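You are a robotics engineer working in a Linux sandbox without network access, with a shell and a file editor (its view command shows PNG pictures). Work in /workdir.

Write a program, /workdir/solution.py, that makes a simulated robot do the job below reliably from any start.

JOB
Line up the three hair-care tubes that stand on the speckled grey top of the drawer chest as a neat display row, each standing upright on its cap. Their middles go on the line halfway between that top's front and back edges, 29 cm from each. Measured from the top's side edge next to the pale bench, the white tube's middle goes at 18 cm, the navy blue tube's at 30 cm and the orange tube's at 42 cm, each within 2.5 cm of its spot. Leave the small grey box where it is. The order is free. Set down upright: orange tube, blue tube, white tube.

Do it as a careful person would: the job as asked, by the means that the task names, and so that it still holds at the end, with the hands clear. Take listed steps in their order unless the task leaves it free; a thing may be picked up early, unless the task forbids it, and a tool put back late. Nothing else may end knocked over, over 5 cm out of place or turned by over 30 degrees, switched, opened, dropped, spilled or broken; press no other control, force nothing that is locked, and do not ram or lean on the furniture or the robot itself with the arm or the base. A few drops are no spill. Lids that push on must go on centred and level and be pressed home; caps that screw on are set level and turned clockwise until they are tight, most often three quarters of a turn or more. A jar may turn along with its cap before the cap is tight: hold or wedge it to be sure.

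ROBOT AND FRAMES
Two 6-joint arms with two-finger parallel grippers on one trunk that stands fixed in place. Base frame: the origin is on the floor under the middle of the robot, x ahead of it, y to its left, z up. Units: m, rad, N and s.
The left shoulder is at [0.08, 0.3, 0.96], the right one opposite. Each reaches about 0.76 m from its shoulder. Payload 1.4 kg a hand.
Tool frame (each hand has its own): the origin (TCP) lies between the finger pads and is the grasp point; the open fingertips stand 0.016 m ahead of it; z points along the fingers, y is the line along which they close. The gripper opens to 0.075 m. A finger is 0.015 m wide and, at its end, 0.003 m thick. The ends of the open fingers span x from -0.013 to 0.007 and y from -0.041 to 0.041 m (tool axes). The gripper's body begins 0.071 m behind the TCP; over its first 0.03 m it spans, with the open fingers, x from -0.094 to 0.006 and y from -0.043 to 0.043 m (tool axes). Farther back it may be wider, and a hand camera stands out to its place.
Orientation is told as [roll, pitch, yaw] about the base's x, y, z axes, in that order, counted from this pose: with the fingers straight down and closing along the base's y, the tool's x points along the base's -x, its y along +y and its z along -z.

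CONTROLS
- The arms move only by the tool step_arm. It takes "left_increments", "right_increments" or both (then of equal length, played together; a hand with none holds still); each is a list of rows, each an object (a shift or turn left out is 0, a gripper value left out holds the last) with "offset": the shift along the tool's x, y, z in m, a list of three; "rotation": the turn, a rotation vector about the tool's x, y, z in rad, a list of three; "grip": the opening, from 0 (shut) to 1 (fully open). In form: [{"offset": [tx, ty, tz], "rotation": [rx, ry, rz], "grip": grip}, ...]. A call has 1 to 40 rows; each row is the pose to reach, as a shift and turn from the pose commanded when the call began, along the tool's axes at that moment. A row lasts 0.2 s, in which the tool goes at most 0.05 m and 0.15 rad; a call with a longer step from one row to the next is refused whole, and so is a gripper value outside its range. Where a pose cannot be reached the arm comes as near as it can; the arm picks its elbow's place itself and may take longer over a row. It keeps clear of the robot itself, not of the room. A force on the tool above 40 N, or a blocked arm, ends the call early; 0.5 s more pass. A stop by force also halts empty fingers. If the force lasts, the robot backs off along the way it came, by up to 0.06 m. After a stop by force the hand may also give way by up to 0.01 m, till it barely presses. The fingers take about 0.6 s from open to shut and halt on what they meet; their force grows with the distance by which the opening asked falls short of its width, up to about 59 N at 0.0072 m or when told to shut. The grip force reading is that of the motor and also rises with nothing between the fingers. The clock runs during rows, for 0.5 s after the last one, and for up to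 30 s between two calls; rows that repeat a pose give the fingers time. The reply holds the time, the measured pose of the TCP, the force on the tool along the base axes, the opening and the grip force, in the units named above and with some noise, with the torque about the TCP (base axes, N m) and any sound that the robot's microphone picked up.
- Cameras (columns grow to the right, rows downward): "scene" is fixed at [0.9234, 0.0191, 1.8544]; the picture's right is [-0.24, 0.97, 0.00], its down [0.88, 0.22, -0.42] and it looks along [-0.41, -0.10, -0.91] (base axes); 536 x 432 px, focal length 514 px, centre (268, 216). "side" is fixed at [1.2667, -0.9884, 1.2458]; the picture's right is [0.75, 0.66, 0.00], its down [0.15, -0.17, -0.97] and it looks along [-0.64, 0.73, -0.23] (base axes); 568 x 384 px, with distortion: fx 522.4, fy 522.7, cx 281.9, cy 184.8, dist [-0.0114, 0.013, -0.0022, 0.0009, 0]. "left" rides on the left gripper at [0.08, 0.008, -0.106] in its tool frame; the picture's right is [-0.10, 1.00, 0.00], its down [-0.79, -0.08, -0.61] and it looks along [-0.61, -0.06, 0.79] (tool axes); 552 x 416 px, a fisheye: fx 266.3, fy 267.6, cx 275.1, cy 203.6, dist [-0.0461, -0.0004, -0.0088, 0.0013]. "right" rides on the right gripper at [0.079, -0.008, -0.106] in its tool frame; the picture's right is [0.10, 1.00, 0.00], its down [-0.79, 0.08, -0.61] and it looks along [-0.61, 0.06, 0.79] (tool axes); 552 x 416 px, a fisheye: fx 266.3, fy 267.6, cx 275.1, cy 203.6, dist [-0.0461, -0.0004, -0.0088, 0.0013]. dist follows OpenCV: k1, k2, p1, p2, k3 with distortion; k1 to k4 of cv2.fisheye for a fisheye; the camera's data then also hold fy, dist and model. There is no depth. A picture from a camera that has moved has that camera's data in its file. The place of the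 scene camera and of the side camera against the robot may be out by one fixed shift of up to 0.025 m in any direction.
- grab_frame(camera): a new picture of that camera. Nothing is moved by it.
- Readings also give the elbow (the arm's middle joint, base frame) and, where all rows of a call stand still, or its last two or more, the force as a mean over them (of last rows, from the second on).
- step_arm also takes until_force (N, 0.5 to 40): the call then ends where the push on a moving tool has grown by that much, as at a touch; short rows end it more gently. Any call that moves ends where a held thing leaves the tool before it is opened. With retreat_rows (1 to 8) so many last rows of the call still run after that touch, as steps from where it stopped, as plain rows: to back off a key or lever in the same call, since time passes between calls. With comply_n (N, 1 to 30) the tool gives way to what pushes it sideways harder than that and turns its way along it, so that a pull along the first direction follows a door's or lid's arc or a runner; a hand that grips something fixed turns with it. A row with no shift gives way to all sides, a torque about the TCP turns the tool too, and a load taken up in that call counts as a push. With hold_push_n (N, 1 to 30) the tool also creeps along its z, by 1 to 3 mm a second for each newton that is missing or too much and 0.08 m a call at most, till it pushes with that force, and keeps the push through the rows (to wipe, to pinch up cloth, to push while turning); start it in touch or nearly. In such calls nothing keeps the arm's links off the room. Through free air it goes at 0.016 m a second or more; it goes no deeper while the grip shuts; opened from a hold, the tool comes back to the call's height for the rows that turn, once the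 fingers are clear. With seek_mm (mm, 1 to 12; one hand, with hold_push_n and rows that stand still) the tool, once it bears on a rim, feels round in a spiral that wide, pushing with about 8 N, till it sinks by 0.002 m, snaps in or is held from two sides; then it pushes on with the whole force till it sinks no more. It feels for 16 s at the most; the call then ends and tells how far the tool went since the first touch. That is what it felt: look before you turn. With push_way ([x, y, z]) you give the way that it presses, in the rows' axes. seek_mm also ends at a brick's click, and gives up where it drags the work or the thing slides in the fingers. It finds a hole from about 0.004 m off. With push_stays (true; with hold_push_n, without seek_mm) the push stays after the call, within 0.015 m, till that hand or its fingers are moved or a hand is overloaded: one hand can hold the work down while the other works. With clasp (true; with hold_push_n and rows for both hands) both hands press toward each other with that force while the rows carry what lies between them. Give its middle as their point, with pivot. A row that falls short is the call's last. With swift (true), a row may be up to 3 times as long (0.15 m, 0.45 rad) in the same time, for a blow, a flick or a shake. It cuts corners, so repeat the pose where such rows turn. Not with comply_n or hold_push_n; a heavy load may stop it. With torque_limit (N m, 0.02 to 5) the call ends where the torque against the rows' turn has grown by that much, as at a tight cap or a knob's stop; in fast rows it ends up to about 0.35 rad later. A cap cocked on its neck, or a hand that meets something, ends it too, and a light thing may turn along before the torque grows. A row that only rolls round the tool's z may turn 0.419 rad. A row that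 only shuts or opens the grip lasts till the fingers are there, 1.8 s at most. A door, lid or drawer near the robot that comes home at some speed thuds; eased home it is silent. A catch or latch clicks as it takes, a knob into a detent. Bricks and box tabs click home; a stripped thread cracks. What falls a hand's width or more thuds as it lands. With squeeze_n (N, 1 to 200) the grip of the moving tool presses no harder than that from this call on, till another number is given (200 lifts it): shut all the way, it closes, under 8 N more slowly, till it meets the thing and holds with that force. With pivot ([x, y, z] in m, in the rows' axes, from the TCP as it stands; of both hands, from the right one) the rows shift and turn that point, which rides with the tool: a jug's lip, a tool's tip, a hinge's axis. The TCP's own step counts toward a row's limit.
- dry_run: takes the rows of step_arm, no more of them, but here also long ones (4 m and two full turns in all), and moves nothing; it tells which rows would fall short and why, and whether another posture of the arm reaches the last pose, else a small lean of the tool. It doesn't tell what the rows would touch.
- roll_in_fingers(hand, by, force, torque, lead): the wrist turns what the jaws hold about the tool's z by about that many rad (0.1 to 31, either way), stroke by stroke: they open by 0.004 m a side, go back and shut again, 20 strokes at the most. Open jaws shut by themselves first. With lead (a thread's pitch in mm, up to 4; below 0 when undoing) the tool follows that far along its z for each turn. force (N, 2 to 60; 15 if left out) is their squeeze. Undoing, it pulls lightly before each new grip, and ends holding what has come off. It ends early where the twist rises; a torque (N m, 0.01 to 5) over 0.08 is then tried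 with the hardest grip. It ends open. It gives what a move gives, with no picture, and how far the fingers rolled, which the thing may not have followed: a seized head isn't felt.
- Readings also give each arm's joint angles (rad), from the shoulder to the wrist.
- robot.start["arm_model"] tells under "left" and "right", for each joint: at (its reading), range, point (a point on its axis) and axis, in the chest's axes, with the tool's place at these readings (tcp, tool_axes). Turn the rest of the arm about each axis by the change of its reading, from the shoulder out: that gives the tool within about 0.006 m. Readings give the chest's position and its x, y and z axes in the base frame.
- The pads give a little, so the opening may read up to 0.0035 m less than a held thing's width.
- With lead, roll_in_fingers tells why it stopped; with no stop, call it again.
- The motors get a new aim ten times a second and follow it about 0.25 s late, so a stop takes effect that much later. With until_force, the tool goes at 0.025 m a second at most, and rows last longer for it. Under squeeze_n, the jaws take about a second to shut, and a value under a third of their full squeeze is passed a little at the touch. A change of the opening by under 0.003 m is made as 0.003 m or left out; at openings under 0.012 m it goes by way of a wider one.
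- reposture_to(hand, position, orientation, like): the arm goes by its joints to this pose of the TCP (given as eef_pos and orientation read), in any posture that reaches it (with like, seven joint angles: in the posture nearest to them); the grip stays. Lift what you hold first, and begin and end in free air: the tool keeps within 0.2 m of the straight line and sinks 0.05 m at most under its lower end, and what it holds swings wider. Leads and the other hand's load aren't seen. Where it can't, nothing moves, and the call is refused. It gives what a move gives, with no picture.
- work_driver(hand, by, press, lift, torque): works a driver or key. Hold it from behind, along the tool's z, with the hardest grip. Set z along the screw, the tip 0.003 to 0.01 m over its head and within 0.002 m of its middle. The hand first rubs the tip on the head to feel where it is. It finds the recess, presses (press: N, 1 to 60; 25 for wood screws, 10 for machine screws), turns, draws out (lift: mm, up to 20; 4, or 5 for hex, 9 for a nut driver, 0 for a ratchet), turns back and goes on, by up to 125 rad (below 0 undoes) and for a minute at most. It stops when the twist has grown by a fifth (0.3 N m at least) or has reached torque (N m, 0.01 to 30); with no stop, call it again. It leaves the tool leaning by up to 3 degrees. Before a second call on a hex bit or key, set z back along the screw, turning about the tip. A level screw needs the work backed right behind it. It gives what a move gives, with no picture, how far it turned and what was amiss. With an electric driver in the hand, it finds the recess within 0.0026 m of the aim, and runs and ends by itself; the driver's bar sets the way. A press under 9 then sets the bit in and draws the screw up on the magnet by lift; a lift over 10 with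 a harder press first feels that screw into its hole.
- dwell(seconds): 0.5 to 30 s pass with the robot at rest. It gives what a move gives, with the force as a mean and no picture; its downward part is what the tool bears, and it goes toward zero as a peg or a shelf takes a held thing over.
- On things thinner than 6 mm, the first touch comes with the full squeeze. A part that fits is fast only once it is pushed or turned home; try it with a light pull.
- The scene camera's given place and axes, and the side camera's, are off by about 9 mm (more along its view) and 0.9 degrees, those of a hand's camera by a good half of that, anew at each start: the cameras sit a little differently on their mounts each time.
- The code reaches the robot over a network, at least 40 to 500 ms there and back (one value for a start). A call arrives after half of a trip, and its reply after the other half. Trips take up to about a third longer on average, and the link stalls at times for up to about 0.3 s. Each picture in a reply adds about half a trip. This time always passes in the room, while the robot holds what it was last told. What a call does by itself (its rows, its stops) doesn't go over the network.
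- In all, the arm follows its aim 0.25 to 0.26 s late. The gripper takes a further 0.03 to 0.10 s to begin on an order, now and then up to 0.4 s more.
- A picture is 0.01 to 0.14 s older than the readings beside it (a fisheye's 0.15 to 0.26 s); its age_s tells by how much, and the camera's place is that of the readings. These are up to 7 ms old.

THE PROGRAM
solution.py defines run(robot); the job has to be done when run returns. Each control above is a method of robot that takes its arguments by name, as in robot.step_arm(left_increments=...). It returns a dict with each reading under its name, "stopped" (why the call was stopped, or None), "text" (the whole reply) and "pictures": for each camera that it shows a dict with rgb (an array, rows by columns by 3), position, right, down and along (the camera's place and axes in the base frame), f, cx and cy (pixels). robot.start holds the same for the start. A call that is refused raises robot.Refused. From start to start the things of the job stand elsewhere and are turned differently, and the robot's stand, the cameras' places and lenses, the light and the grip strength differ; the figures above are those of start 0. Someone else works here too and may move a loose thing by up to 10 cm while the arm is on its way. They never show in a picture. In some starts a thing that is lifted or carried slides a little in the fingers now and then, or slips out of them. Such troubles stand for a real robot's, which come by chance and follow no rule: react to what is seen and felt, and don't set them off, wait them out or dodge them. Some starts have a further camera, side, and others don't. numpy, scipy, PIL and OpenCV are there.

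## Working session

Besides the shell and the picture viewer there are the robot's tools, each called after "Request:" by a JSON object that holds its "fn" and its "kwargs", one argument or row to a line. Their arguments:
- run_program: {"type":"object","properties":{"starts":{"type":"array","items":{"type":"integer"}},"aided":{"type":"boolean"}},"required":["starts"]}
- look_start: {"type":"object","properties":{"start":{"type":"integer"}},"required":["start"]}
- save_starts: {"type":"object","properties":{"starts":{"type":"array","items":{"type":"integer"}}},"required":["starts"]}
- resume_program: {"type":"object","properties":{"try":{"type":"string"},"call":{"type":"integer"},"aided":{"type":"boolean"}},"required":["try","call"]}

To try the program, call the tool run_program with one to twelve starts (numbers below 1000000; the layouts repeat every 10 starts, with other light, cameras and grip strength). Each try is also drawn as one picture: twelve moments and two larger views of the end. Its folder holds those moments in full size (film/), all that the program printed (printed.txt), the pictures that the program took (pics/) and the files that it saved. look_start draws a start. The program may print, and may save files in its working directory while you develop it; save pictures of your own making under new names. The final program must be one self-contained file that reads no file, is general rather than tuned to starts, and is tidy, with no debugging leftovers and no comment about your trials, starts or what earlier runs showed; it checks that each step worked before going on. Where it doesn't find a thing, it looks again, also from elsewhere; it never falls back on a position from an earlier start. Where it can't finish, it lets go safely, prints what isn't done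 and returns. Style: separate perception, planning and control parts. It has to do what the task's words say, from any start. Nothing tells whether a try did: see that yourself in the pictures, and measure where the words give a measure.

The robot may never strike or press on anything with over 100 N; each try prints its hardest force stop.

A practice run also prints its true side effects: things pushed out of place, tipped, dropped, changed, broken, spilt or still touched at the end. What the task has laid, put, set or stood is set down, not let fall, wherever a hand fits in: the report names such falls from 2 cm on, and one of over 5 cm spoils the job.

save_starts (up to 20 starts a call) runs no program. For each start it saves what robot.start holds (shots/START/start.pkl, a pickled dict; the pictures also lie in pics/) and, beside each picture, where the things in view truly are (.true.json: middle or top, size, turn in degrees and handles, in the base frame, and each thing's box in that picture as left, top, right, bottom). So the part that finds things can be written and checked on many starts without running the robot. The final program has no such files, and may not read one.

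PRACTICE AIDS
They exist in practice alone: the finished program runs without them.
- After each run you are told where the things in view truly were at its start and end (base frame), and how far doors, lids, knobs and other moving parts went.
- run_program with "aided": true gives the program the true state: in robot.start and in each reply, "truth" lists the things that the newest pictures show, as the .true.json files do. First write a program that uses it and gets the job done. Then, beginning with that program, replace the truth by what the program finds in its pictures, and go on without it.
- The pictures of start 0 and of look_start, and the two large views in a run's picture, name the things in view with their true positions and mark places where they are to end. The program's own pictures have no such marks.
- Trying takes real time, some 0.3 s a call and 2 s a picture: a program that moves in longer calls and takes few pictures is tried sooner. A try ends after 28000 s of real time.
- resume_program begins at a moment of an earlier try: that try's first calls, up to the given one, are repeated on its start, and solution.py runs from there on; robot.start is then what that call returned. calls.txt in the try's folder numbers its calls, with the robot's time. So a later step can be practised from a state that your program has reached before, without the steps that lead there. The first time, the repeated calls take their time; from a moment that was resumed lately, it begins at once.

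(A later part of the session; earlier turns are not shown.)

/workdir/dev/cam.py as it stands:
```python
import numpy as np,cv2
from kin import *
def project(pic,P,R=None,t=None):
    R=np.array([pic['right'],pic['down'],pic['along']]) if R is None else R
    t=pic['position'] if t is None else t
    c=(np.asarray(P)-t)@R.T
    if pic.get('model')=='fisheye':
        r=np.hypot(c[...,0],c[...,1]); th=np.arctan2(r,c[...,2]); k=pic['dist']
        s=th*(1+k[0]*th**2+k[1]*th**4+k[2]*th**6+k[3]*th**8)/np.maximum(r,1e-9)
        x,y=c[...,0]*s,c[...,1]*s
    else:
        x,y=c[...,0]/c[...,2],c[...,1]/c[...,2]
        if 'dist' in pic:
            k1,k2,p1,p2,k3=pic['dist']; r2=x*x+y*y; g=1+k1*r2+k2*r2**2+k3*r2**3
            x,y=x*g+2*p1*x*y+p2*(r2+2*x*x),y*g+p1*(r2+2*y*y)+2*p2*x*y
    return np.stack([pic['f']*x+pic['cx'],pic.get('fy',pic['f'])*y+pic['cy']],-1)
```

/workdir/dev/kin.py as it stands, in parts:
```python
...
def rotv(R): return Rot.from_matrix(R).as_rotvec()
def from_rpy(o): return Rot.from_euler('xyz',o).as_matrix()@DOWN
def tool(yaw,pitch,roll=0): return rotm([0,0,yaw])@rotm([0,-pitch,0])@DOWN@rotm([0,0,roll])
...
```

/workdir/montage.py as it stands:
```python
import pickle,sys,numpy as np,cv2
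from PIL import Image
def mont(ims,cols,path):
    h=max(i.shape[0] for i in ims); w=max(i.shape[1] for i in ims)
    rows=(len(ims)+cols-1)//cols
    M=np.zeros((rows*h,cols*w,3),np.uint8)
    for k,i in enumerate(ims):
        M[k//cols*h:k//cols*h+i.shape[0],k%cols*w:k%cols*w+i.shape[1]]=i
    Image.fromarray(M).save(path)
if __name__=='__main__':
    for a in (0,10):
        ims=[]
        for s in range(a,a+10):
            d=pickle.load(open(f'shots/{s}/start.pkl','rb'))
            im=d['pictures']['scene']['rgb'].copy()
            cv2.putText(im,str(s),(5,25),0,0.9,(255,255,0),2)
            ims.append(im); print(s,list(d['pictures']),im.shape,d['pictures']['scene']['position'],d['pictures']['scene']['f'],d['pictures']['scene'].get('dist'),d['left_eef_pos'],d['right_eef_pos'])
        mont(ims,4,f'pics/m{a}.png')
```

View /workdir/pics/a.png

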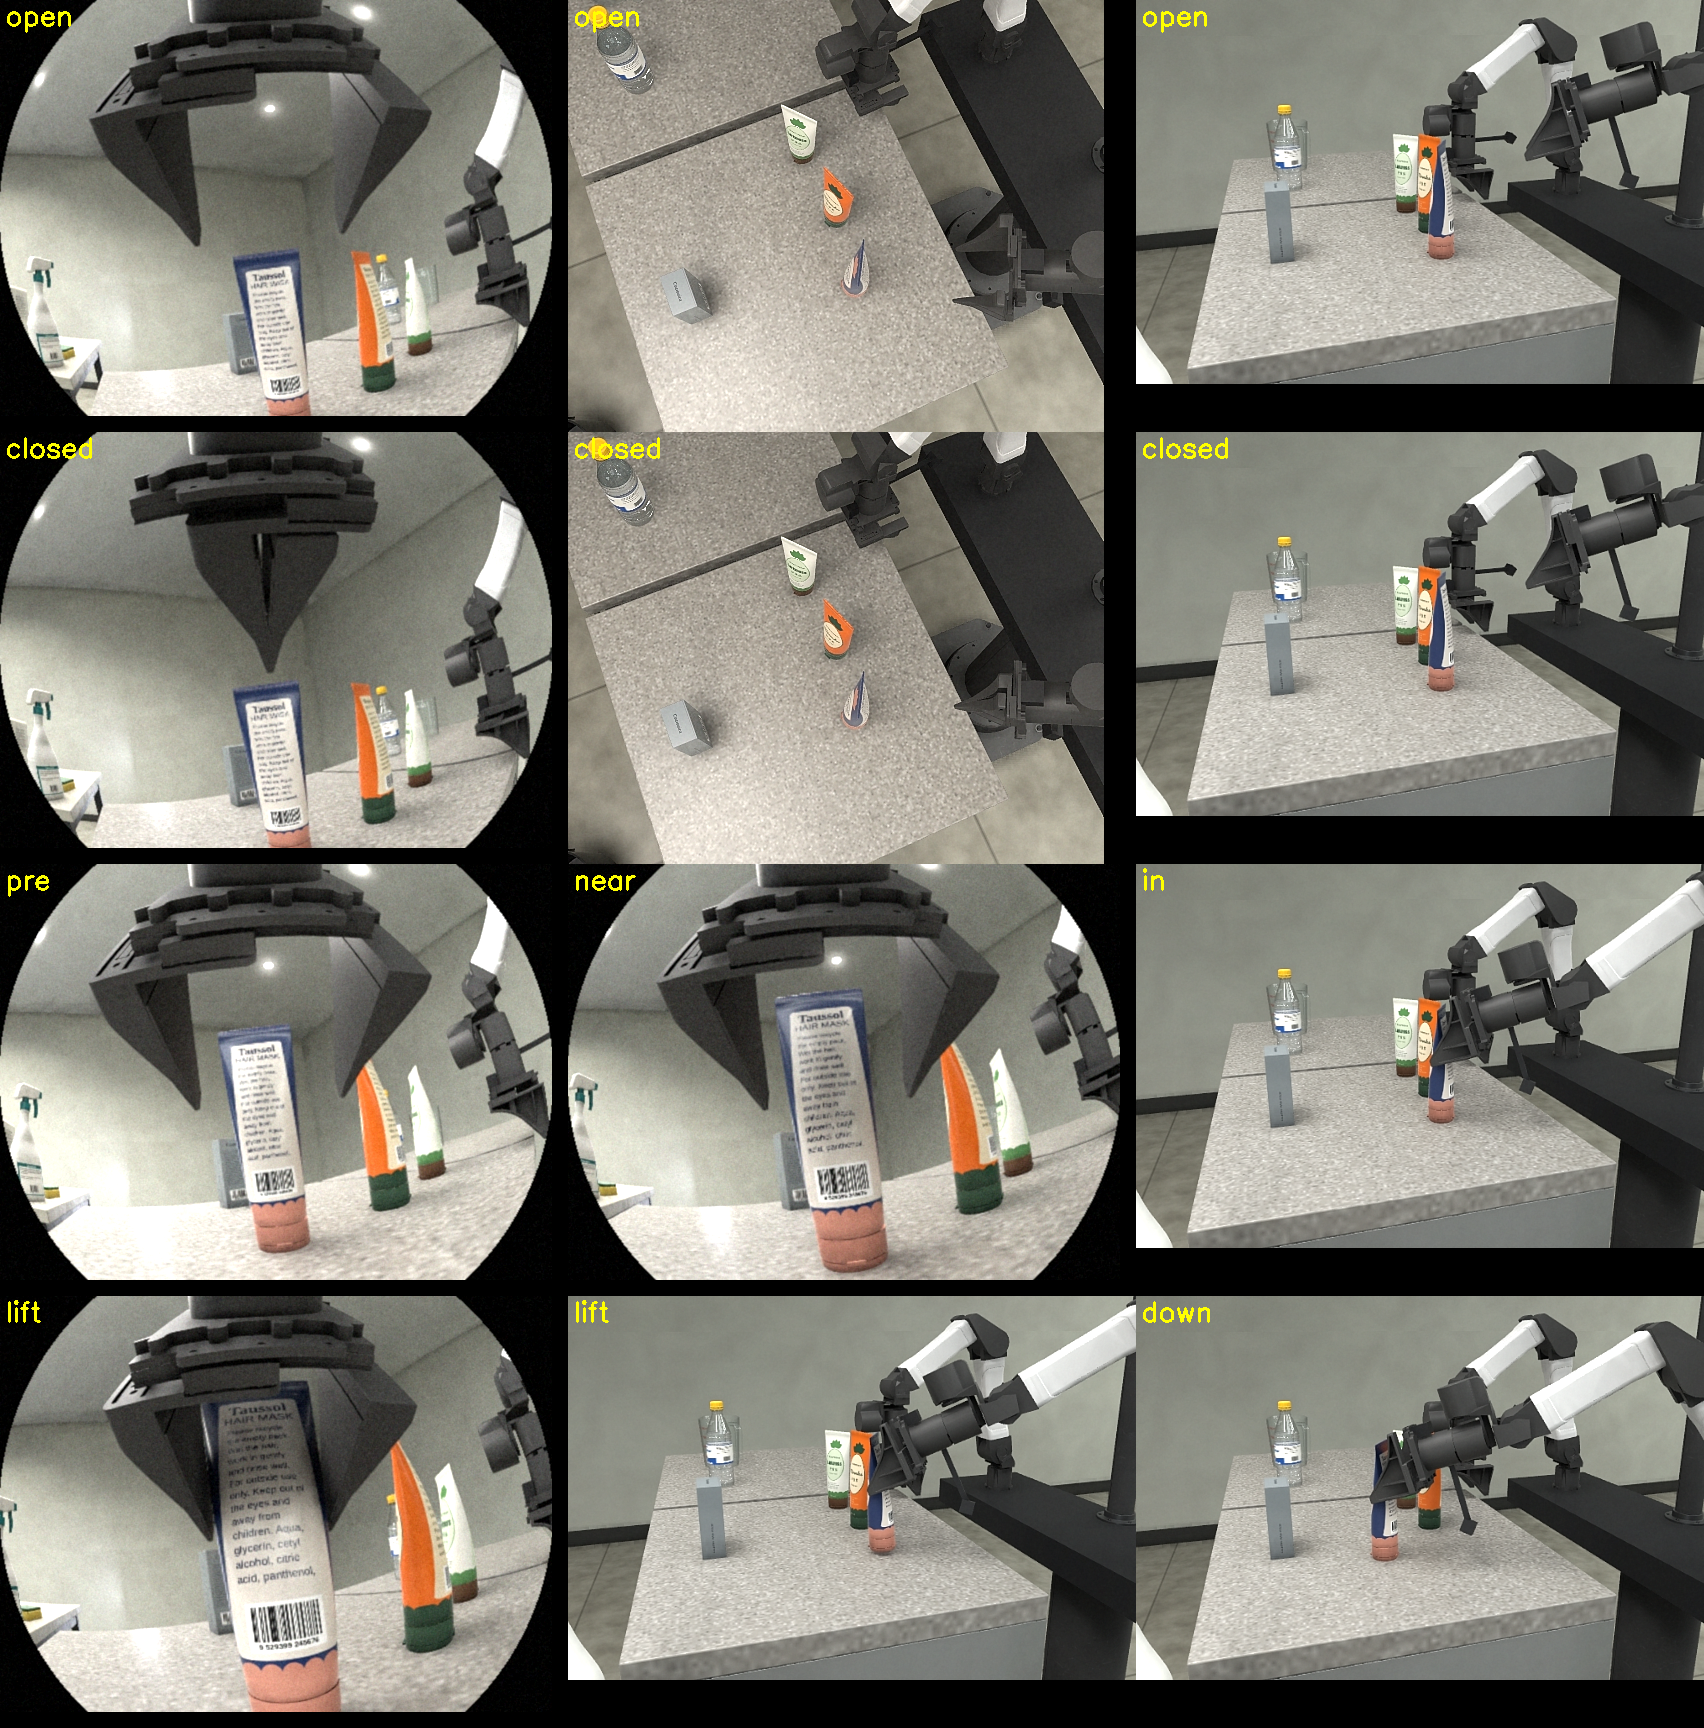

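```bash
cd /workdir; cat > solution.py <<'E'
import sys,os,time,pickle
sys.path.insert(0,'/workdir/dev')
import numpy as np
from kin import *
np.set_printoptions(suppress=True,linewidth=200)
def run(robot):
    st=robot.start
    last=[st]; log=[]
    def pose(h):
        return np.array(last[0][h+'_eef_pos']),from_rpy(last[0][h+'_orientation'])
    cmd={h:list(pose(h)) for h in ('left','right')}
    def tube(name): return [t for t in last[0]['truth'] if name in t['name']][0]
    def go(h,p,R,grip=None,step=.03,tag=None,**kw):
        p0,R0=cmd[h]
        dp=R0.T@(np.array(p)-p0); dr=rotv(R0.T@R)
        n=int(max(1,np.ceil(np.linalg.norm(dp)/step),np.ceil(np.linalg.norm(dr)/.1)))
        rows=[dict(offset=list(dp*(i+1)/n),rotation=list(dr*(i+1)/n)) for i in range(n)]
        if grip is not None:
            for r in rows: r['grip']=grip
        r=robot.step_arm(**{h+'_increments':rows},**kw); last[0]=r
        cmd[h]=[np.array(p),R]
        if tag:
            p1,R1=pose(h); t=tube(name)
            print(tag,'z',round(p1[2]-.87,3),'err',np.round((p1-p)*1000).astype(int),np.round(np.degrees(rotv(R1@R.T)),1),r['stopped'],'w',r[h+'_width'],r[h+'_grasp_force'],t['centre'],t['tilt'],t['yaw'])
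    def snap(tag,cams):
        for c in cams:
            r=robot.grab_frame(camera=c); log.append((tag,c,r,last[0]))
    for h,name,trials in (('right','white',[(0,.075),(0,.09),(0,.105),(0,.12),(0,.14),(20,.1),(40,.1),(55,.1)]),('left','navy',[(0,.075),(0,.09),(0,.11),(0,.13),(-20,.1),(-40,.1),(-60,.1)])):
        p,R0=pose(h); home=p+[0,0,.15]
        go(h,home,R0)
        for rel,z in trials:
            t=tube(name); yaw=np.radians(t['yaw']-90-rel); u=np.array([np.cos(yaw),np.sin(yaw),0]); R=tool(yaw,np.radians(70))
            G=np.r_[t['centre'][:2],.87+z]
            if cmd[h][0] is home or np.allclose(cmd[h][0],home): go(h,G-u*.12+[0,0,.1],R)
            go(h,G-u*.1,R); snap((name,rel,z,'pre'),[h])
            go(h,G-u*.045,R,step=.015)
            if z==.1: snap((name,rel,z,'near'),[h])
            go(h,G,R,step=.015,tag=f'{name} {rel} {z} in')
            go(h,G,R,grip=0,squeeze_n=25,tag='   shut')
            if z==.1 or z==.09:
                go(h,G+[0,0,.04],tool(yaw,np.radians(73.5)),tag='   lift',step=.02); snap((name,rel,z,'lift'),[h])
                go(h,G,R,tag='   down',step=.01)
            go(h,G,R,grip=1,tag='   open')
            go(h,G-u*.1,R,step=.015,tag='   back')
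        go(h,cmd[h][0]+[0,0,.15],cmd[h][1]); go(h,home,R0)
    pickle.dump(log,open('log.pkl','wb'))
E
```

```text
(no output)
```

Request:
{"fn": "run_program", "kwargs": {
  "starts": [7],
  "aided": true
}}

```text
start 7: the program ran to its end; ended at 202 s after 143 calls; force stops 0; side effects: none; picture: runs/005_start7/film.png
truly, at the start (base frame, m): orange conditioner tube middle [0.5, 0.13, 0.969], turned 110.0 degrees; supply chest worktop top [0.62, 0.02, 0.87], turned 90.0 degrees; navy hair mask tube middle [0.52, 0.26, 0.974], turned 60.0 degrees; white scalp cream tube middle [0.51, -0.01, 0.959], turned 130.0 degrees; hair mask flip lid middle [0.52, 0.26, 0.873], turned to -0.0 degrees (shut 0.0, open 150.0); conditioner flip lid middle [0.5, 0.13, 0.873], turned to -0.0 degrees (shut 0.0, open 150.0); scalp cream flip lid middle [0.51, -0.01, 0.873], turned to -0.0 degrees (shut 0.0, open 150.0)
truly, at the end (base frame, m): orange conditioner tube middle [0.5, 0.13, 0.969], turned 110.0 degrees; supply chest worktop top [0.62, 0.02, 0.87], turned 90.0 degrees; navy hair mask tube middle [0.512, 0.261, 0.974], turned 58.0 degrees; white scalp cream tube middle [0.504, -0.015, 0.959], turned 133.0 degrees; hair mask flip lid middle [0.512, 0.261, 0.873], turned to -0.0 degrees (shut 0.0, open 150.0); conditioner flip lid middle [0.5, 0.13, 0.873], turned to -0.0 degrees (shut 0.0, open 150.0); scalp cream flip lid middle [0.505, -0.014, 0.873], turned to -0.0 degrees (shut 0.0, open 150.0)
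truly, parts that move: hair mask flip lid turns from 0 (shut) to 150 (open) degrees: -0 at the start, -0 to -0 on the way, -0 at the end; conditioner flip lid turns from 0 (shut) to 150 (open) degrees: -0 at the start, -0 to -0 on the way, -0 at the end; scalp cream flip lid turns from 0 (shut) to 150 (open) degrees: -0 at the start, -0 to -0 on the way, -0 at the end; top supply chest drawer slides from 0 (shut) to 445 (open) mm: 0 at the start, 0 to 0 on the way, 0 at the end; second supply chest drawer slides from 0 (shut) to 445 (open) mm: 0 at the start, 0 to 0 on the way, 0 at the end
8, 0.259, 0.974] 0 60.0
navy 0 0.11 in z 0.11 err [-4  1  0] [ 0.1  0.2 -0. ] None w 0.0745 0.0 [0.518, 0.259, 0.974] 0 60.0
   shut z 0.111 err [-3  2  1] [ 0. -0. -0.] None w 0.0594 20.7 [0.518, 0.259, 0.974] 0 60.0
   open z 0.111 err [-3  2  1] [ 0.  -0.  -0.1] None w 0.075 0.0 [0.518, 0.259, 0.974] 0 60.0
   back z 0.112 err [4 1 2] [ 0.2 -0.2  0.2] None w 0.075 0.1 [0.518, 0.259, 0.974] 0 60.0
navy 0 0.13 in z 0.128 err [-4  1 -2] [ 0.1  0.4 -0.3] None w 0.075 0.0 [0.518, 0.259, 0.974] 0 60.0
   shut z 0.13 err [-3  1  0] [-0.1  0.2  0.1] None w 0.0619 21.5 [0.518, 0.259, 0.974] 0 60.0
   open z 0.13 err [-3  1  0] [-0.1  0.2  0.1] None w 0.075 0.1 [0.518, 0.259, 0.974] 0 60.0
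   back z 0.132 err [4 0 2] [ 0.1 -0.3  0.2] None w 0.075 0.0 [0.518, 0.259, 0.974] 0 60.0
navy -20 0.1 in z 0.097 err [-4  1 -3] [ 0.2  0.3 -0.3] None w 0.075 0.2 [0.518, 0.259, 0.974] 0 60.0
   shut z 0.097 err [-3  1 -3] [ 0.   0.3 -0.1] None w 0.0543 21.5 [0.518, 0.26, 0.974] 0 60.0
   lift z 0.111 err [ -9   1 -29] [0.4 5.  0.1] None w 0.0543 21.4 [0.513, 0.26, 0.986] 2 60.0
   down z 0.098 err [-4  0 -2] [-0.2  1.2  0. ] None w 0.0543 21.4 [0.518, 0.26, 0.974] 1 60.0
   open z 0.098 err [-4  1 -2] [-0.2  1.2  0.1] None w 0.075 0.2 [0.516, 0.259, 0.974] 0 60.0
   back z 0.102 err [2 0 2] [-0.4 -0.2  0.3] None w 0.075 0.2 [0.516, 0.259, 0.974] 0 60.0
navy -40 0.1 in z 0.098 err [-4  0 -2] [0.2 0.2 0.3] None w 0.075 0.0 [0.516, 0.259, 0.974] 0 60.0
   shut z 0.1 err [-2  0  0] [-0.   0.1  0.1] None w 0.0482 21.8 [0.516, 0.259, 0.974] 0 59.0
   lift z 0.112 err [ -7   1 -28] [ 0.6  4.8 -0.4] None w 0.0482 21.6 [0.51, 0.261, 0.985] 2 59.0
   down z 0.1 err [-2  1  0] [ 0.3  0.8 -0. ] None w 0.0482 21.2 [0.515, 0.259, 0.974] 1 59.0
   open z 0.1 err [-2  0  0] [ 0.3  0.7 -0.2] None w 0.075 0.0 [0.514, 0.259, 0.974] 0 59.0
   back z 0.103 err [ 3 -1  3] [ 0.  -0.4 -0.4] None w 0.075 0.1 [0.514, 0.259, 0.974] 0 59.0
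navy -60 0.1 in z 0.099 err [-5  1 -1] [0.2 0.1 0.1] None w 0.075 0.1 [0.514, 0.259, 0.974] 0 59.0
   shut z 0.101 err [-2  0  1] [ 0.1 -0.2  0.1] None w 0.0426 20.9 [0.513, 0.26, 0.974] 0 59.0
   lift z 0.114 err [ -7   0 -26] [ 0.8  4.3 -0.6] None w 0.0426 27.0 [0.509, 0.263, 0.985] 3 58.0
   down z 0.101 err [-2 -1  1] [ 0.7  0.6 -0.2] None w 0.0426 26.9 [0.513, 0.26, 0.974] 1 58.0
   open z 0.101 err [-3 -1  1] [ 0.7  0.6 -0.4] None w 0.075 0.1 [0.512, 0.261, 0.974] 0 58.0
   back z 0.1 err [ 5 -3  0] [-0.1  0.  -0.3] None w 0.075 0.1 [0.512, 0.261, 0.974] 0 58.0
```

```bash
cd /workdir; cat runs/005_start7/printed.txt
```

```text
white 0 0.075 in z 0.078 err [ 0 -1  3] [ 0.1 -0.6  0.3] None w 0.075 0.0 [0.51, -0.01, 0.959] 0 130.0
   shut z 0.078 err [-1 -1  3] [ 0.2 -0.6  0.1] None w 0.0543 20.4 [0.511, -0.012, 0.959] 0 130.0
   open z 0.078 err [ 0 -1  3] [ 0.2 -0.6  0.1] None w 0.075 0.1 [0.511, -0.012, 0.959] 0 130.0
   back z 0.072 err [ 2  0 -3] [-0.2  0.7 -0.3] None w 0.075 0.1 [0.511, -0.012, 0.959] 0 130.0
white 0 0.09 in z 0.091 err [ 0 -1  1] [ 0.  -0.7  0.2] None w 0.075 0.0 [0.511, -0.012, 0.959] 0 130.0
   shut z 0.092 err [ 0 -1  2] [ 0.1 -0.5  0. ] None w 0.0566 20.8 [0.512, -0.012, 0.959] 0 130.0
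   lift z 0.103 err [ -5  -3 -27] [-2.2  3.5 -0. ] None w 0.0566 21.1 [0.506, -0.015, 0.969] 2 130.0
   down z 0.092 err [-2 -1  2] [ 0.   0.5 -0. ] None w 0.0566 21.3 [0.511, -0.013, 0.959] 1 130.0
   open z 0.095 err [0 0 5] [ 0.5 -0.3 -0. ] None w 0.075 0.0 [0.509, -0.012, 0.959] 0 130.0
   back z 0.086 err [ 1  1 -4] [-0.1  0.7 -0.4] None w 0.075 0.0 [0.509, -0.012, 0.959] 0 130.0
white 0 0.105 in z 0.107 err [-1 -1  2] [ 0.1 -0.7  0.2] None w 0.075 0.1 [0.509, -0.012, 0.959] 0 130.0
   shut z 0.107 err [ 0 -1  2] [ 0.1 -0.6  0.2] None w 0.0588 21.4 [0.51, -0.013, 0.959] 1 130.0
   open z 0.107 err [ 0 -1  2] [ 0.1 -0.6  0.2] None w 0.075 0.1 [0.509, -0.012, 0.959] 0 130.0
   back z 0.101 err [ 2  1 -4] [ 0.   0.5 -0.2] None w 0.075 0.0 [0.509, -0.012, 0.959] 0 130.0
white 0 0.12 in z 0.122 err [-1 -2  2] [ 0.2 -0.7  0.3] None w 0.075 0.1 [0.509, -0.012, 0.959] 0 130.0
   shut z 0.122 err [-1 -2  2] [ 0.1 -0.2  0.1] None w 0.061 21.5 [0.51, -0.013, 0.959] 1 129.0
   open z 0.122 err [-1 -2  2] [ 0.1 -0.2  0.1] None w 0.075 0.0 [0.509, -0.012, 0.959] 0 129.0
   back z 0.119 err [ 1  1 -1] [ 0.1  0.2 -0.2] None w 0.075 0.1 [0.509, -0.012, 0.959] 0 129.0
white 0 0.14 in z 0.142 err [-1 -2  2] [ 0.3 -0.4  0.3] None w 0.075 0.0 [0.509, -0.012, 0.959] 0 129.0
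   shut z 0.142 err [ 0 -2  2] [ 0.2 -0.4  0.1] None w 0.0638 21.3 [0.51, -0.013, 0.959] 1 129.0
   open z 0.142 err [ 0 -2  2] [ 0.2 -0.4  0.1] None w 0.0748 0.0 [0.509, -0.012, 0.959] 0 129.0
   back z 0.141 err [3 3 1] [ 0.4  0.2 -0.2] None w 0.0748 0.0 [0.509, -0.012, 0.959] 0 129.0
white 20 0.1 in z 0.102 err [-3  1  2] [ 0.5 -0.5 -0.3] None w 0.0748 0.1 [0.509, -0.012, 0.959] 0 129.0
   shut z 0.102 err [-2  0  2] [-0.1 -0.2 -0.2] None w 0.054 25.7 [0.509, -0.012, 0.959] 1 131.0
   lift z 0.113 err [ -6  -4 -27] [-2.   3.3  0. ] None w 0.0538 24.6 [0.504, -0.016, 0.968] 1 131.0
   down z 0.102 err [-2 -2  2] [-0.5  0.2  0.1] None w 0.0538 25.0 [0.508, -0.013, 0.959] 1 131.0
   open z 0.102 err [-2 -2  2] [-0.6  0.2  0. ] None w 0.0748 0.1 [0.506, -0.012, 0.959] 0 131.0
   back z 0.098 err [ 2  0 -2] [-0.5  0.5  0.3] None w 0.0748 0.0 [0.506, -0.012, 0.959] 0 131.0
white 40 0.1 in z 0.102 err [-2  0  2] [ 0.3 -0.3 -0.2] None w 0.0748 0.1 [0.506, -0.012, 0.959] 0 131.0
   shut z 0.104 err [-1  0  4] [ 0.3 -0.3  0.1] None w 0.0473 20.4 [0.506, -0.011, 0.959] 0 132.0
   lift z 0.116 err [ -4  -3 -24] [-1.8  3.1  0.2] None w 0.0473 20.7 [0.505, -0.016, 0.969] 2 132.0
   down z 0.104 err [-2  0  4] [-0.1 -0.2  0. ] None w 0.0473 20.7 [0.505, -0.012, 0.959] 1 132.0
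   open z 0.105 err [-3  0  5] [-0.1 -0.2  0.2] None w 0.075 0.1 [0.505, -0.013, 0.959] 0 132.0
   back z 0.098 err [ 3  2 -2] [-0.1 -0.2  0.4] None w 0.075 0.1 [0.505, -0.013, 0.959] 0 132.0
white 55 0.1 in z 0.102 err [-2 -2  2] [-0.1  0.1 -0.3] None w 0.075 0.0 [0.505, -0.013, 0.959] 0 132.0
   shut z 0.102 err [-1 -1  2] [-0.1 -0.  -0.1] None w 0.0417 21.5 [0.505, -0.014, 0.959] 0 132.0
   lift z 0.115 err [ -2  -3 -25] [-2.1  3.1  0.7] None w 0.0417 21.3 [0.506, -0.018, 0.971] 3 133.0
   down z 0.102 err [-1  0  2] [-0.7  0.4  0.4] None w 0.0417 21.2 [0.505, -0.014, 0.959] 1 133.0
   open z 0.102 err [-1  0  2] [-0.6  0.2  0.1] None w 0.0748 0.0 [0.504, -0.015, 0.959] 0 133.0
   back z 0.095 err [ 3  2 -5] [-0.   0.3  0.2] None w 0.0748 0.0 [0.504, -0.015, 0.959] 0 133.0
navy 0 0.075 in z 0.074 err [-2  1 -1] [ 0.2  0.5 -0.1] None w 0.075 0.0 [0.52, 0.26, 0.974] 0 60.0
   shut z 0.075 err [-1  1  0] [-0.   0.3 -0.2] None w 0.0543 21.0 [0.52, 0.26, 0.974] 0 60.0
   open z 0.075 err [-1  1  0] [-0.   0.3 -0.3] None w 0.075 0.1 [0.52, 0.26, 0.974] 0 60.0
   back z 0.075 err [5 0 0] [-0.1 -0.2  0.3] None w 0.075 0.0 [0.52, 0.26, 0.974] 0 60.0
navy 0 0.09 in z 0.09 err [-5  0  0] [-0.2  0.4 -0.1] None w 0.075 0.1 [0.52, 0.26, 0.974] 0 60.0
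   shut z 0.091 err [-2  1  1] [-0.1  0.2 -0.1] None w 0.0566 21.4 [0.52, 0.26, 0.974] 0 60.0
   lift z 0.104 err [ -8   1 -26] [0.2 4.5 0.4] None w 0.0566 21.3 [0.515, 0.258, 0.985] 2 60.0
   down z 0.091 err [-3  0  1] [-0.4  0.9  0.1] None w 0.0566 21.7 [0.519, 0.259, 0.974] 1 60.0
   open z 0.091 err [-3  1  1] [-0.5  1.   0.2] None w 0.0745 0.0 [0.518, 0.259, 0.974] 0 60.0
   back z 0.092 err [ 4 -1  2] [ 0.  -0.2  0.3] None w 0.0745 0.1 [0.518, 0.259, 0.974] 0 60.0
navy 0 0.11 in z 0.11 err [-4  1  0] [ 0.1  0.2 -0. ] None w 0.0745 0.0 [0.518, 0.259, 0.974] 0 60.0
   shut z 0.111 err [-3  2  1] [ 0. -0. -0.] None w 0.0594 20.7 [0.518, 0.259, 0.974] 0 60.0
   open z 0.111 err [-3  2  1] [ 0.  -0.  -0.1] None w 0.075 0.0 [0.518, 0.259, 0.974] 0 60.0
   back z 0.112 err [4 1 2] [ 0.2 -0.2  0.2] None w 0.075 0.1 [0.518, 0.259, 0.974] 0 60.0
navy 0 0.13 in z 0.128 err [-4  1 -2] [ 0.1  0.4 -0.3] None w 0.075 0.0 [0.518, 0.259, 0.974] 0 60.0
   shut z 0.13 err [-3  1  0] [-0.1  0.2  0.1] None w 0.0619 21.5 [0.518, 0.259, 0.974] 0 60.0
   open z 0.13 err [-3  1  0] [-0.1  0.2  0.1] None w 0.075 0.1 [0.518, 0.259, 0.974] 0 60.0
   back z 0.132 err [4 0 2] [ 0.1 -0.3  0.2] None w 0.075 0.0 [0.518, 0.259, 0.974] 0 60.0
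navy -20 0.1 in z 0.097 err [-4  1 -3] [ 0.2  0.3 -0.3] None w 0.075 0.2 [0.518, 0.259, 0.974] 0 60.0
   shut z 0.097 err [-3  1 -3] [ 0.   0.3 -0.1] None w 0.0543 21.5 [0.518, 0.26, 0.974] 0 60.0
   lift z 0.111 err [ -9   1 -29] [0.4 5.  0.1] None w 0.0543 21.4 [0.513, 0.26, 0.986] 2 60.0
   down z 0.098 err [-4  0 -2] [-0.2  1.2  0. ] None w 0.0543 21.4 [0.518, 0.26, 0.974] 1 60.0
   open z 0.098 err [-4  1 -2] [-0.2  1.2  0.1] None w 0.075 0.2 [0.516, 0.259, 0.974] 0 60.0
   back z 0.102 err [2 0 2] [-0.4 -0.2  0.3] None w 0.075 0.2 [0.516, 0.259, 0.974] 0 60.0
navy -40 0.1 in z 0.098 err [-4  0 -2] [0.2 0.2 0.3] None w 0.075 0.0 [0.516, 0.259, 0.974] 0 60.0
   shut z 0.1 err [-2  0  0] [-0.   0.1  0.1] None w 0.0482 21.8 [0.516, 0.259, 0.974] 0 59.0
   lift z 0.112 err [ -7   1 -28] [ 0.6  4.8 -0.4] None w 0.0482 21.6 [0.51, 0.261, 0.985] 2 59.0
   down z 0.1 err [-2  1  0] [ 0.3  0.8 -0. ] None w 0.0482 21.2 [0.515, 0.259, 0.974] 1 59.0
   open z 0.1 err [-2  0  0] [ 0.3  0.7 -0.2] None w 0.075 0.0 [0.514, 0.259, 0.974] 0 59.0
   back z 0.103 err [ 3 -1  3] [ 0.  -0.4 -0.4] None w 0.075 0.1 [0.514, 0.259, 0.974] 0 59.0
navy -60 0.1 in z 0.099 err [-5  1 -1] [0.2 0.1 0.1] None w 0.075 0.1 [0.514, 0.259, 0.974] 0 59.0
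   shut z 0.101 err [-2  0  1] [ 0.1 -0.2  0.1] None w 0.0426 20.9 [0.513, 0.26, 0.974] 0 59.0
   lift z 0.114 err [ -7   0 -26] [ 0.8  4.3 -0.6] None w 0.0426 27.0 [0.509, 0.263, 0.985] 3 58.0
   down z 0.101 err [-2 -1  1] [ 0.7  0.6 -0.2] None w 0.0426 26.9 [0.513, 0.26, 0.974] 1 58.0
   open z 0.101 err [-3 -1  1] [ 0.7  0.6 -0.4] None w 0.075 0.1 [0.512, 0.261, 0.974] 0 58.0
   back z 0.1 err [ 5 -3  0] [-0.1  0.  -0.3] None w 0.075 0.1 [0.512, 0.261, 0.974] 0 58.0
```

```bash
cd /workdir; python3 -c "
import pickle,cv2,numpy as np
from montage import mont
L=pickle.load(open('runs/005_start7/log.pkl','rb'))
ims=[]
for i,(tag,c,r,_) in enumerate(L):
    if tag[2]==.09 or (tag[2]==.1 and abs(tag[1])>30):
        im=r['pictures'][c]['rgb']
        im=(im[::-1,::-1]).copy(); cv2.putText(im,str(tag),(5,25),0,0.7,(255,255,0),2); ims.append(im)
mont(ims,4,'pics/a.png')
"
```

```text
(no output)
```

View /workdir/pics/a.png

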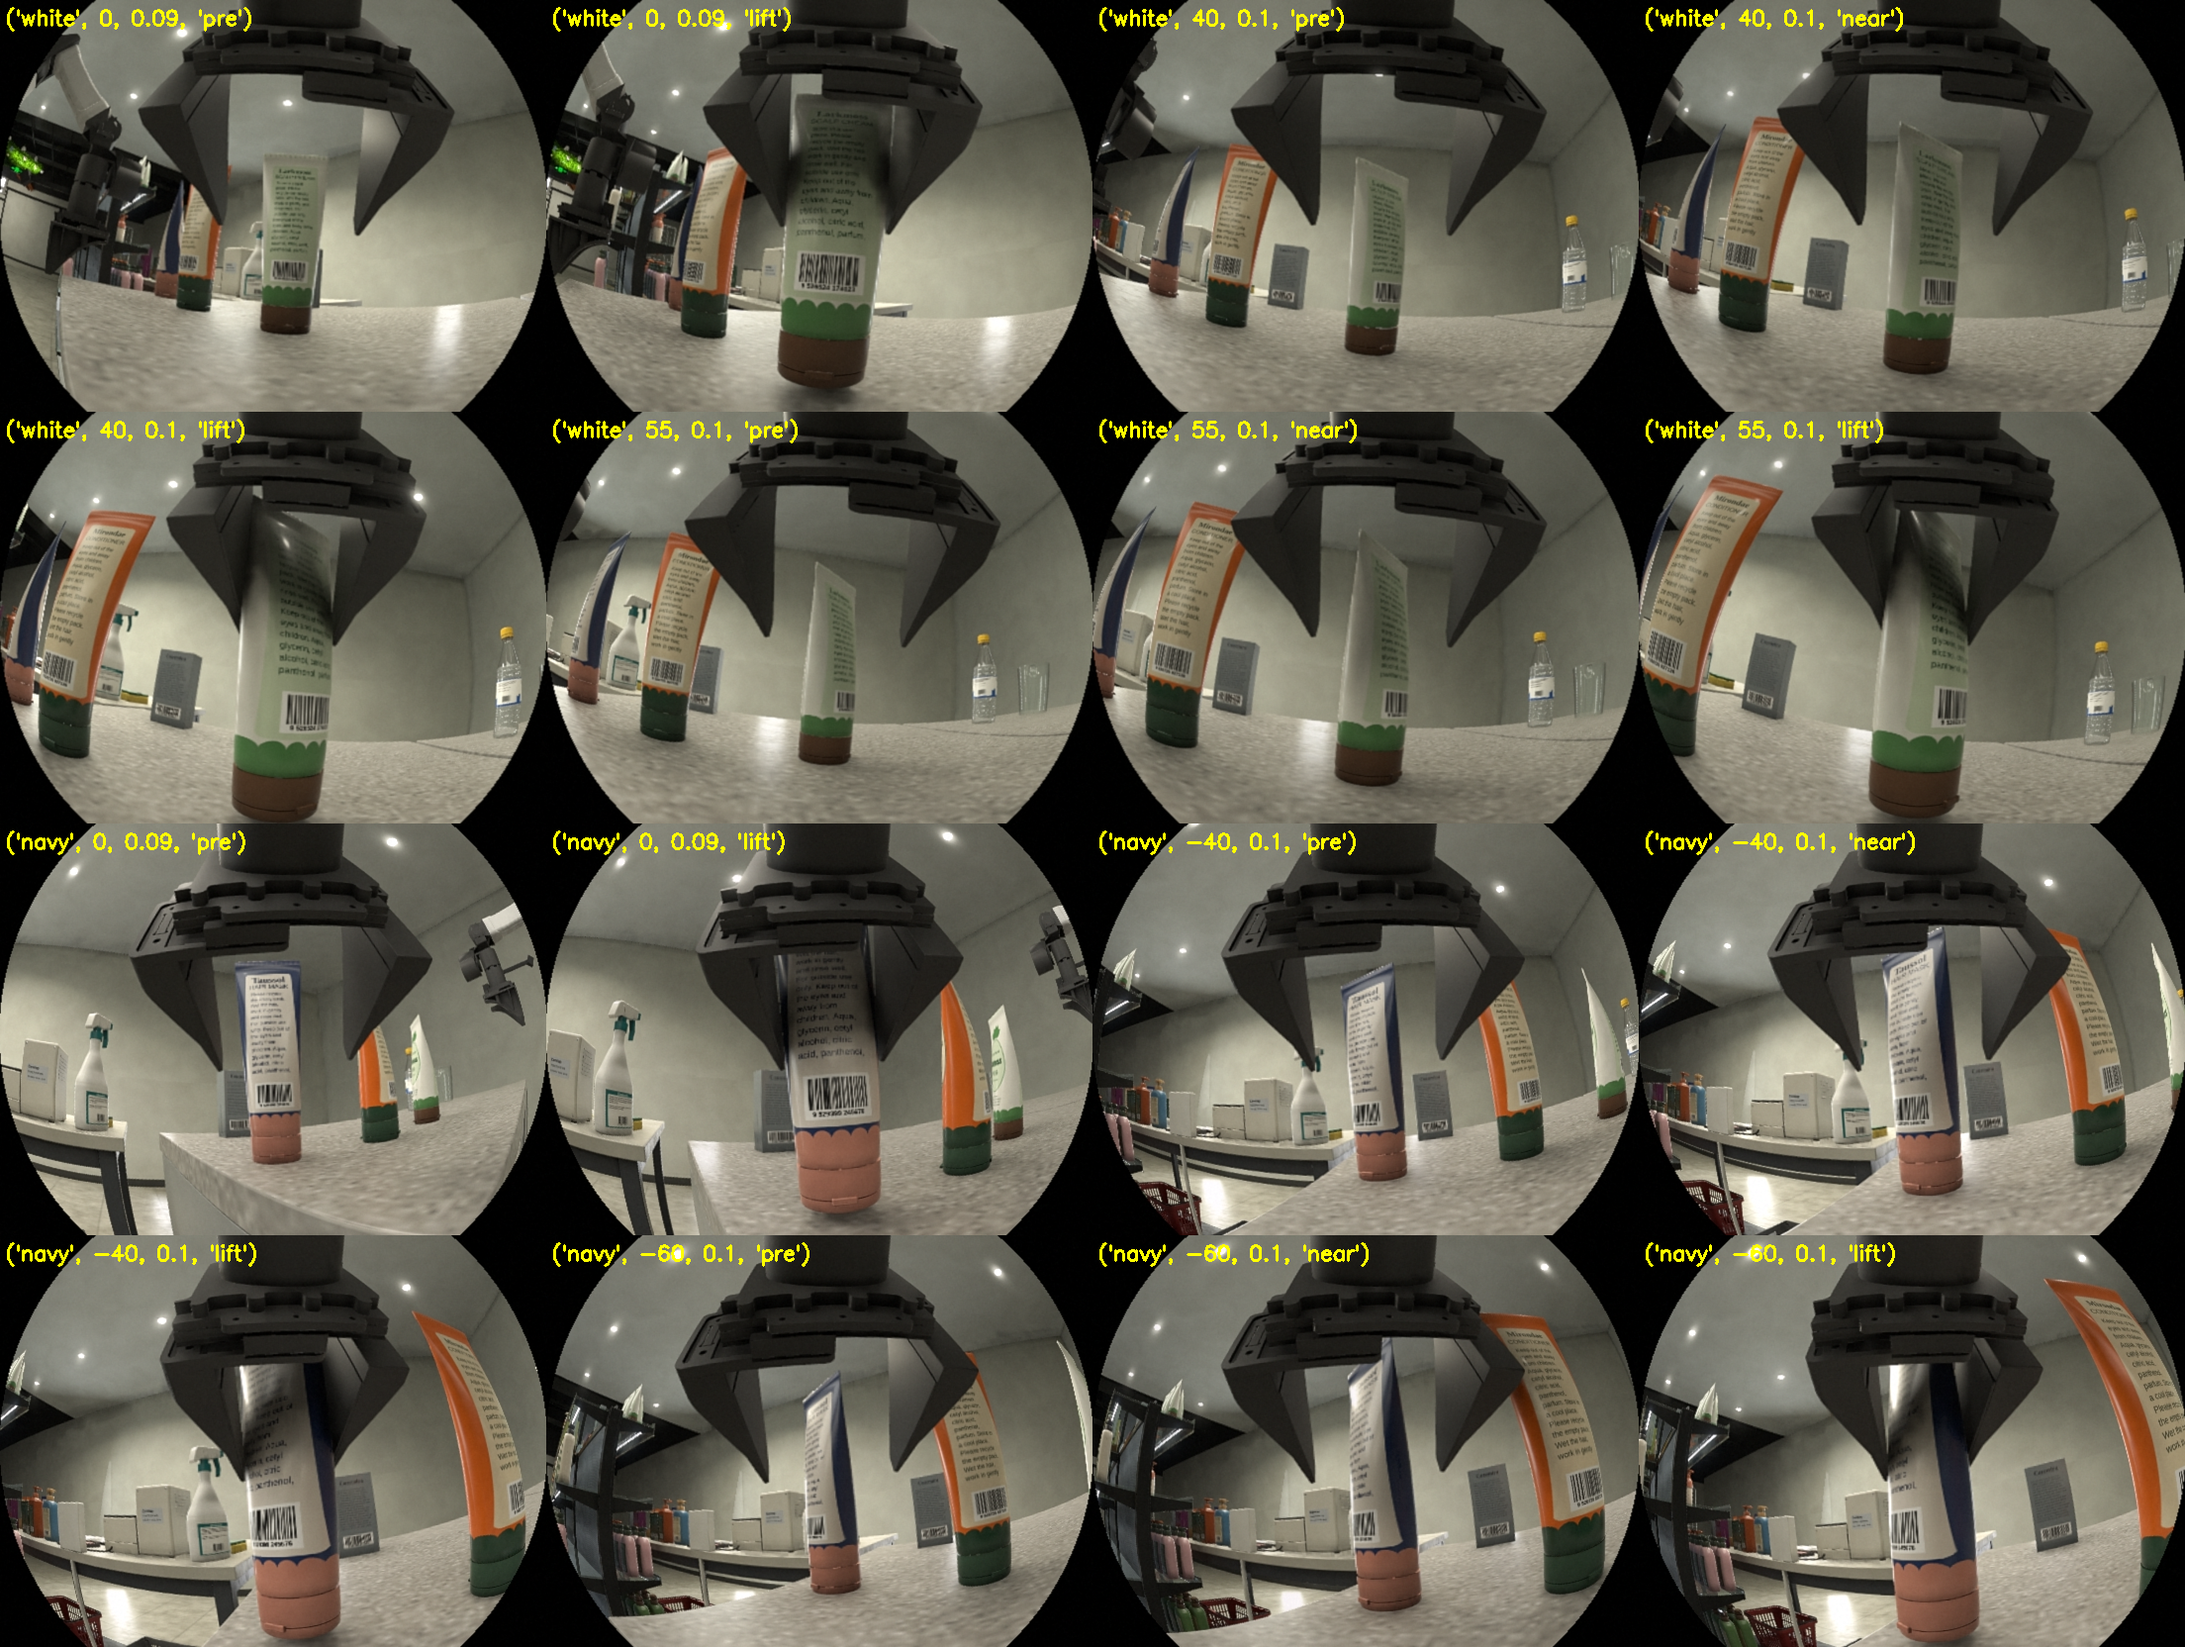

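```bash
cd /workdir; cat > /tmp/t.py <<'E'
import sys; sys.path.insert(0,'/workdir/dev'); sys.path.insert(0,'/workdir')
from cam import *
import pickle
from montage import mont
L=pickle.load(open('runs/004_start1/log.pkl','rb'))
ims=[]
for i in (0,3):
    im=L[i][2]['pictures']['left']['rgb'][::-1,::-1][0:270,70:450]
    im=cv2.resize(np.clip(im*2.2,0,255).astype(np.uint8),None,fx=3,fy=3,interpolation=cv2.INTER_CUBIC)
    for x in range(80,450,20): cv2.putText(im,str(x),((x-70)*3-10,805),0,.4,(255,0,0),1); cv2.line(im,((x-70)*3+1,780),((x-70)*3+1,790),(255,0,0))
    ims.append(im)
mont(ims,1,'pics/a.png')
E
python3 /tmp/t.py
```

```text
(no output)
```

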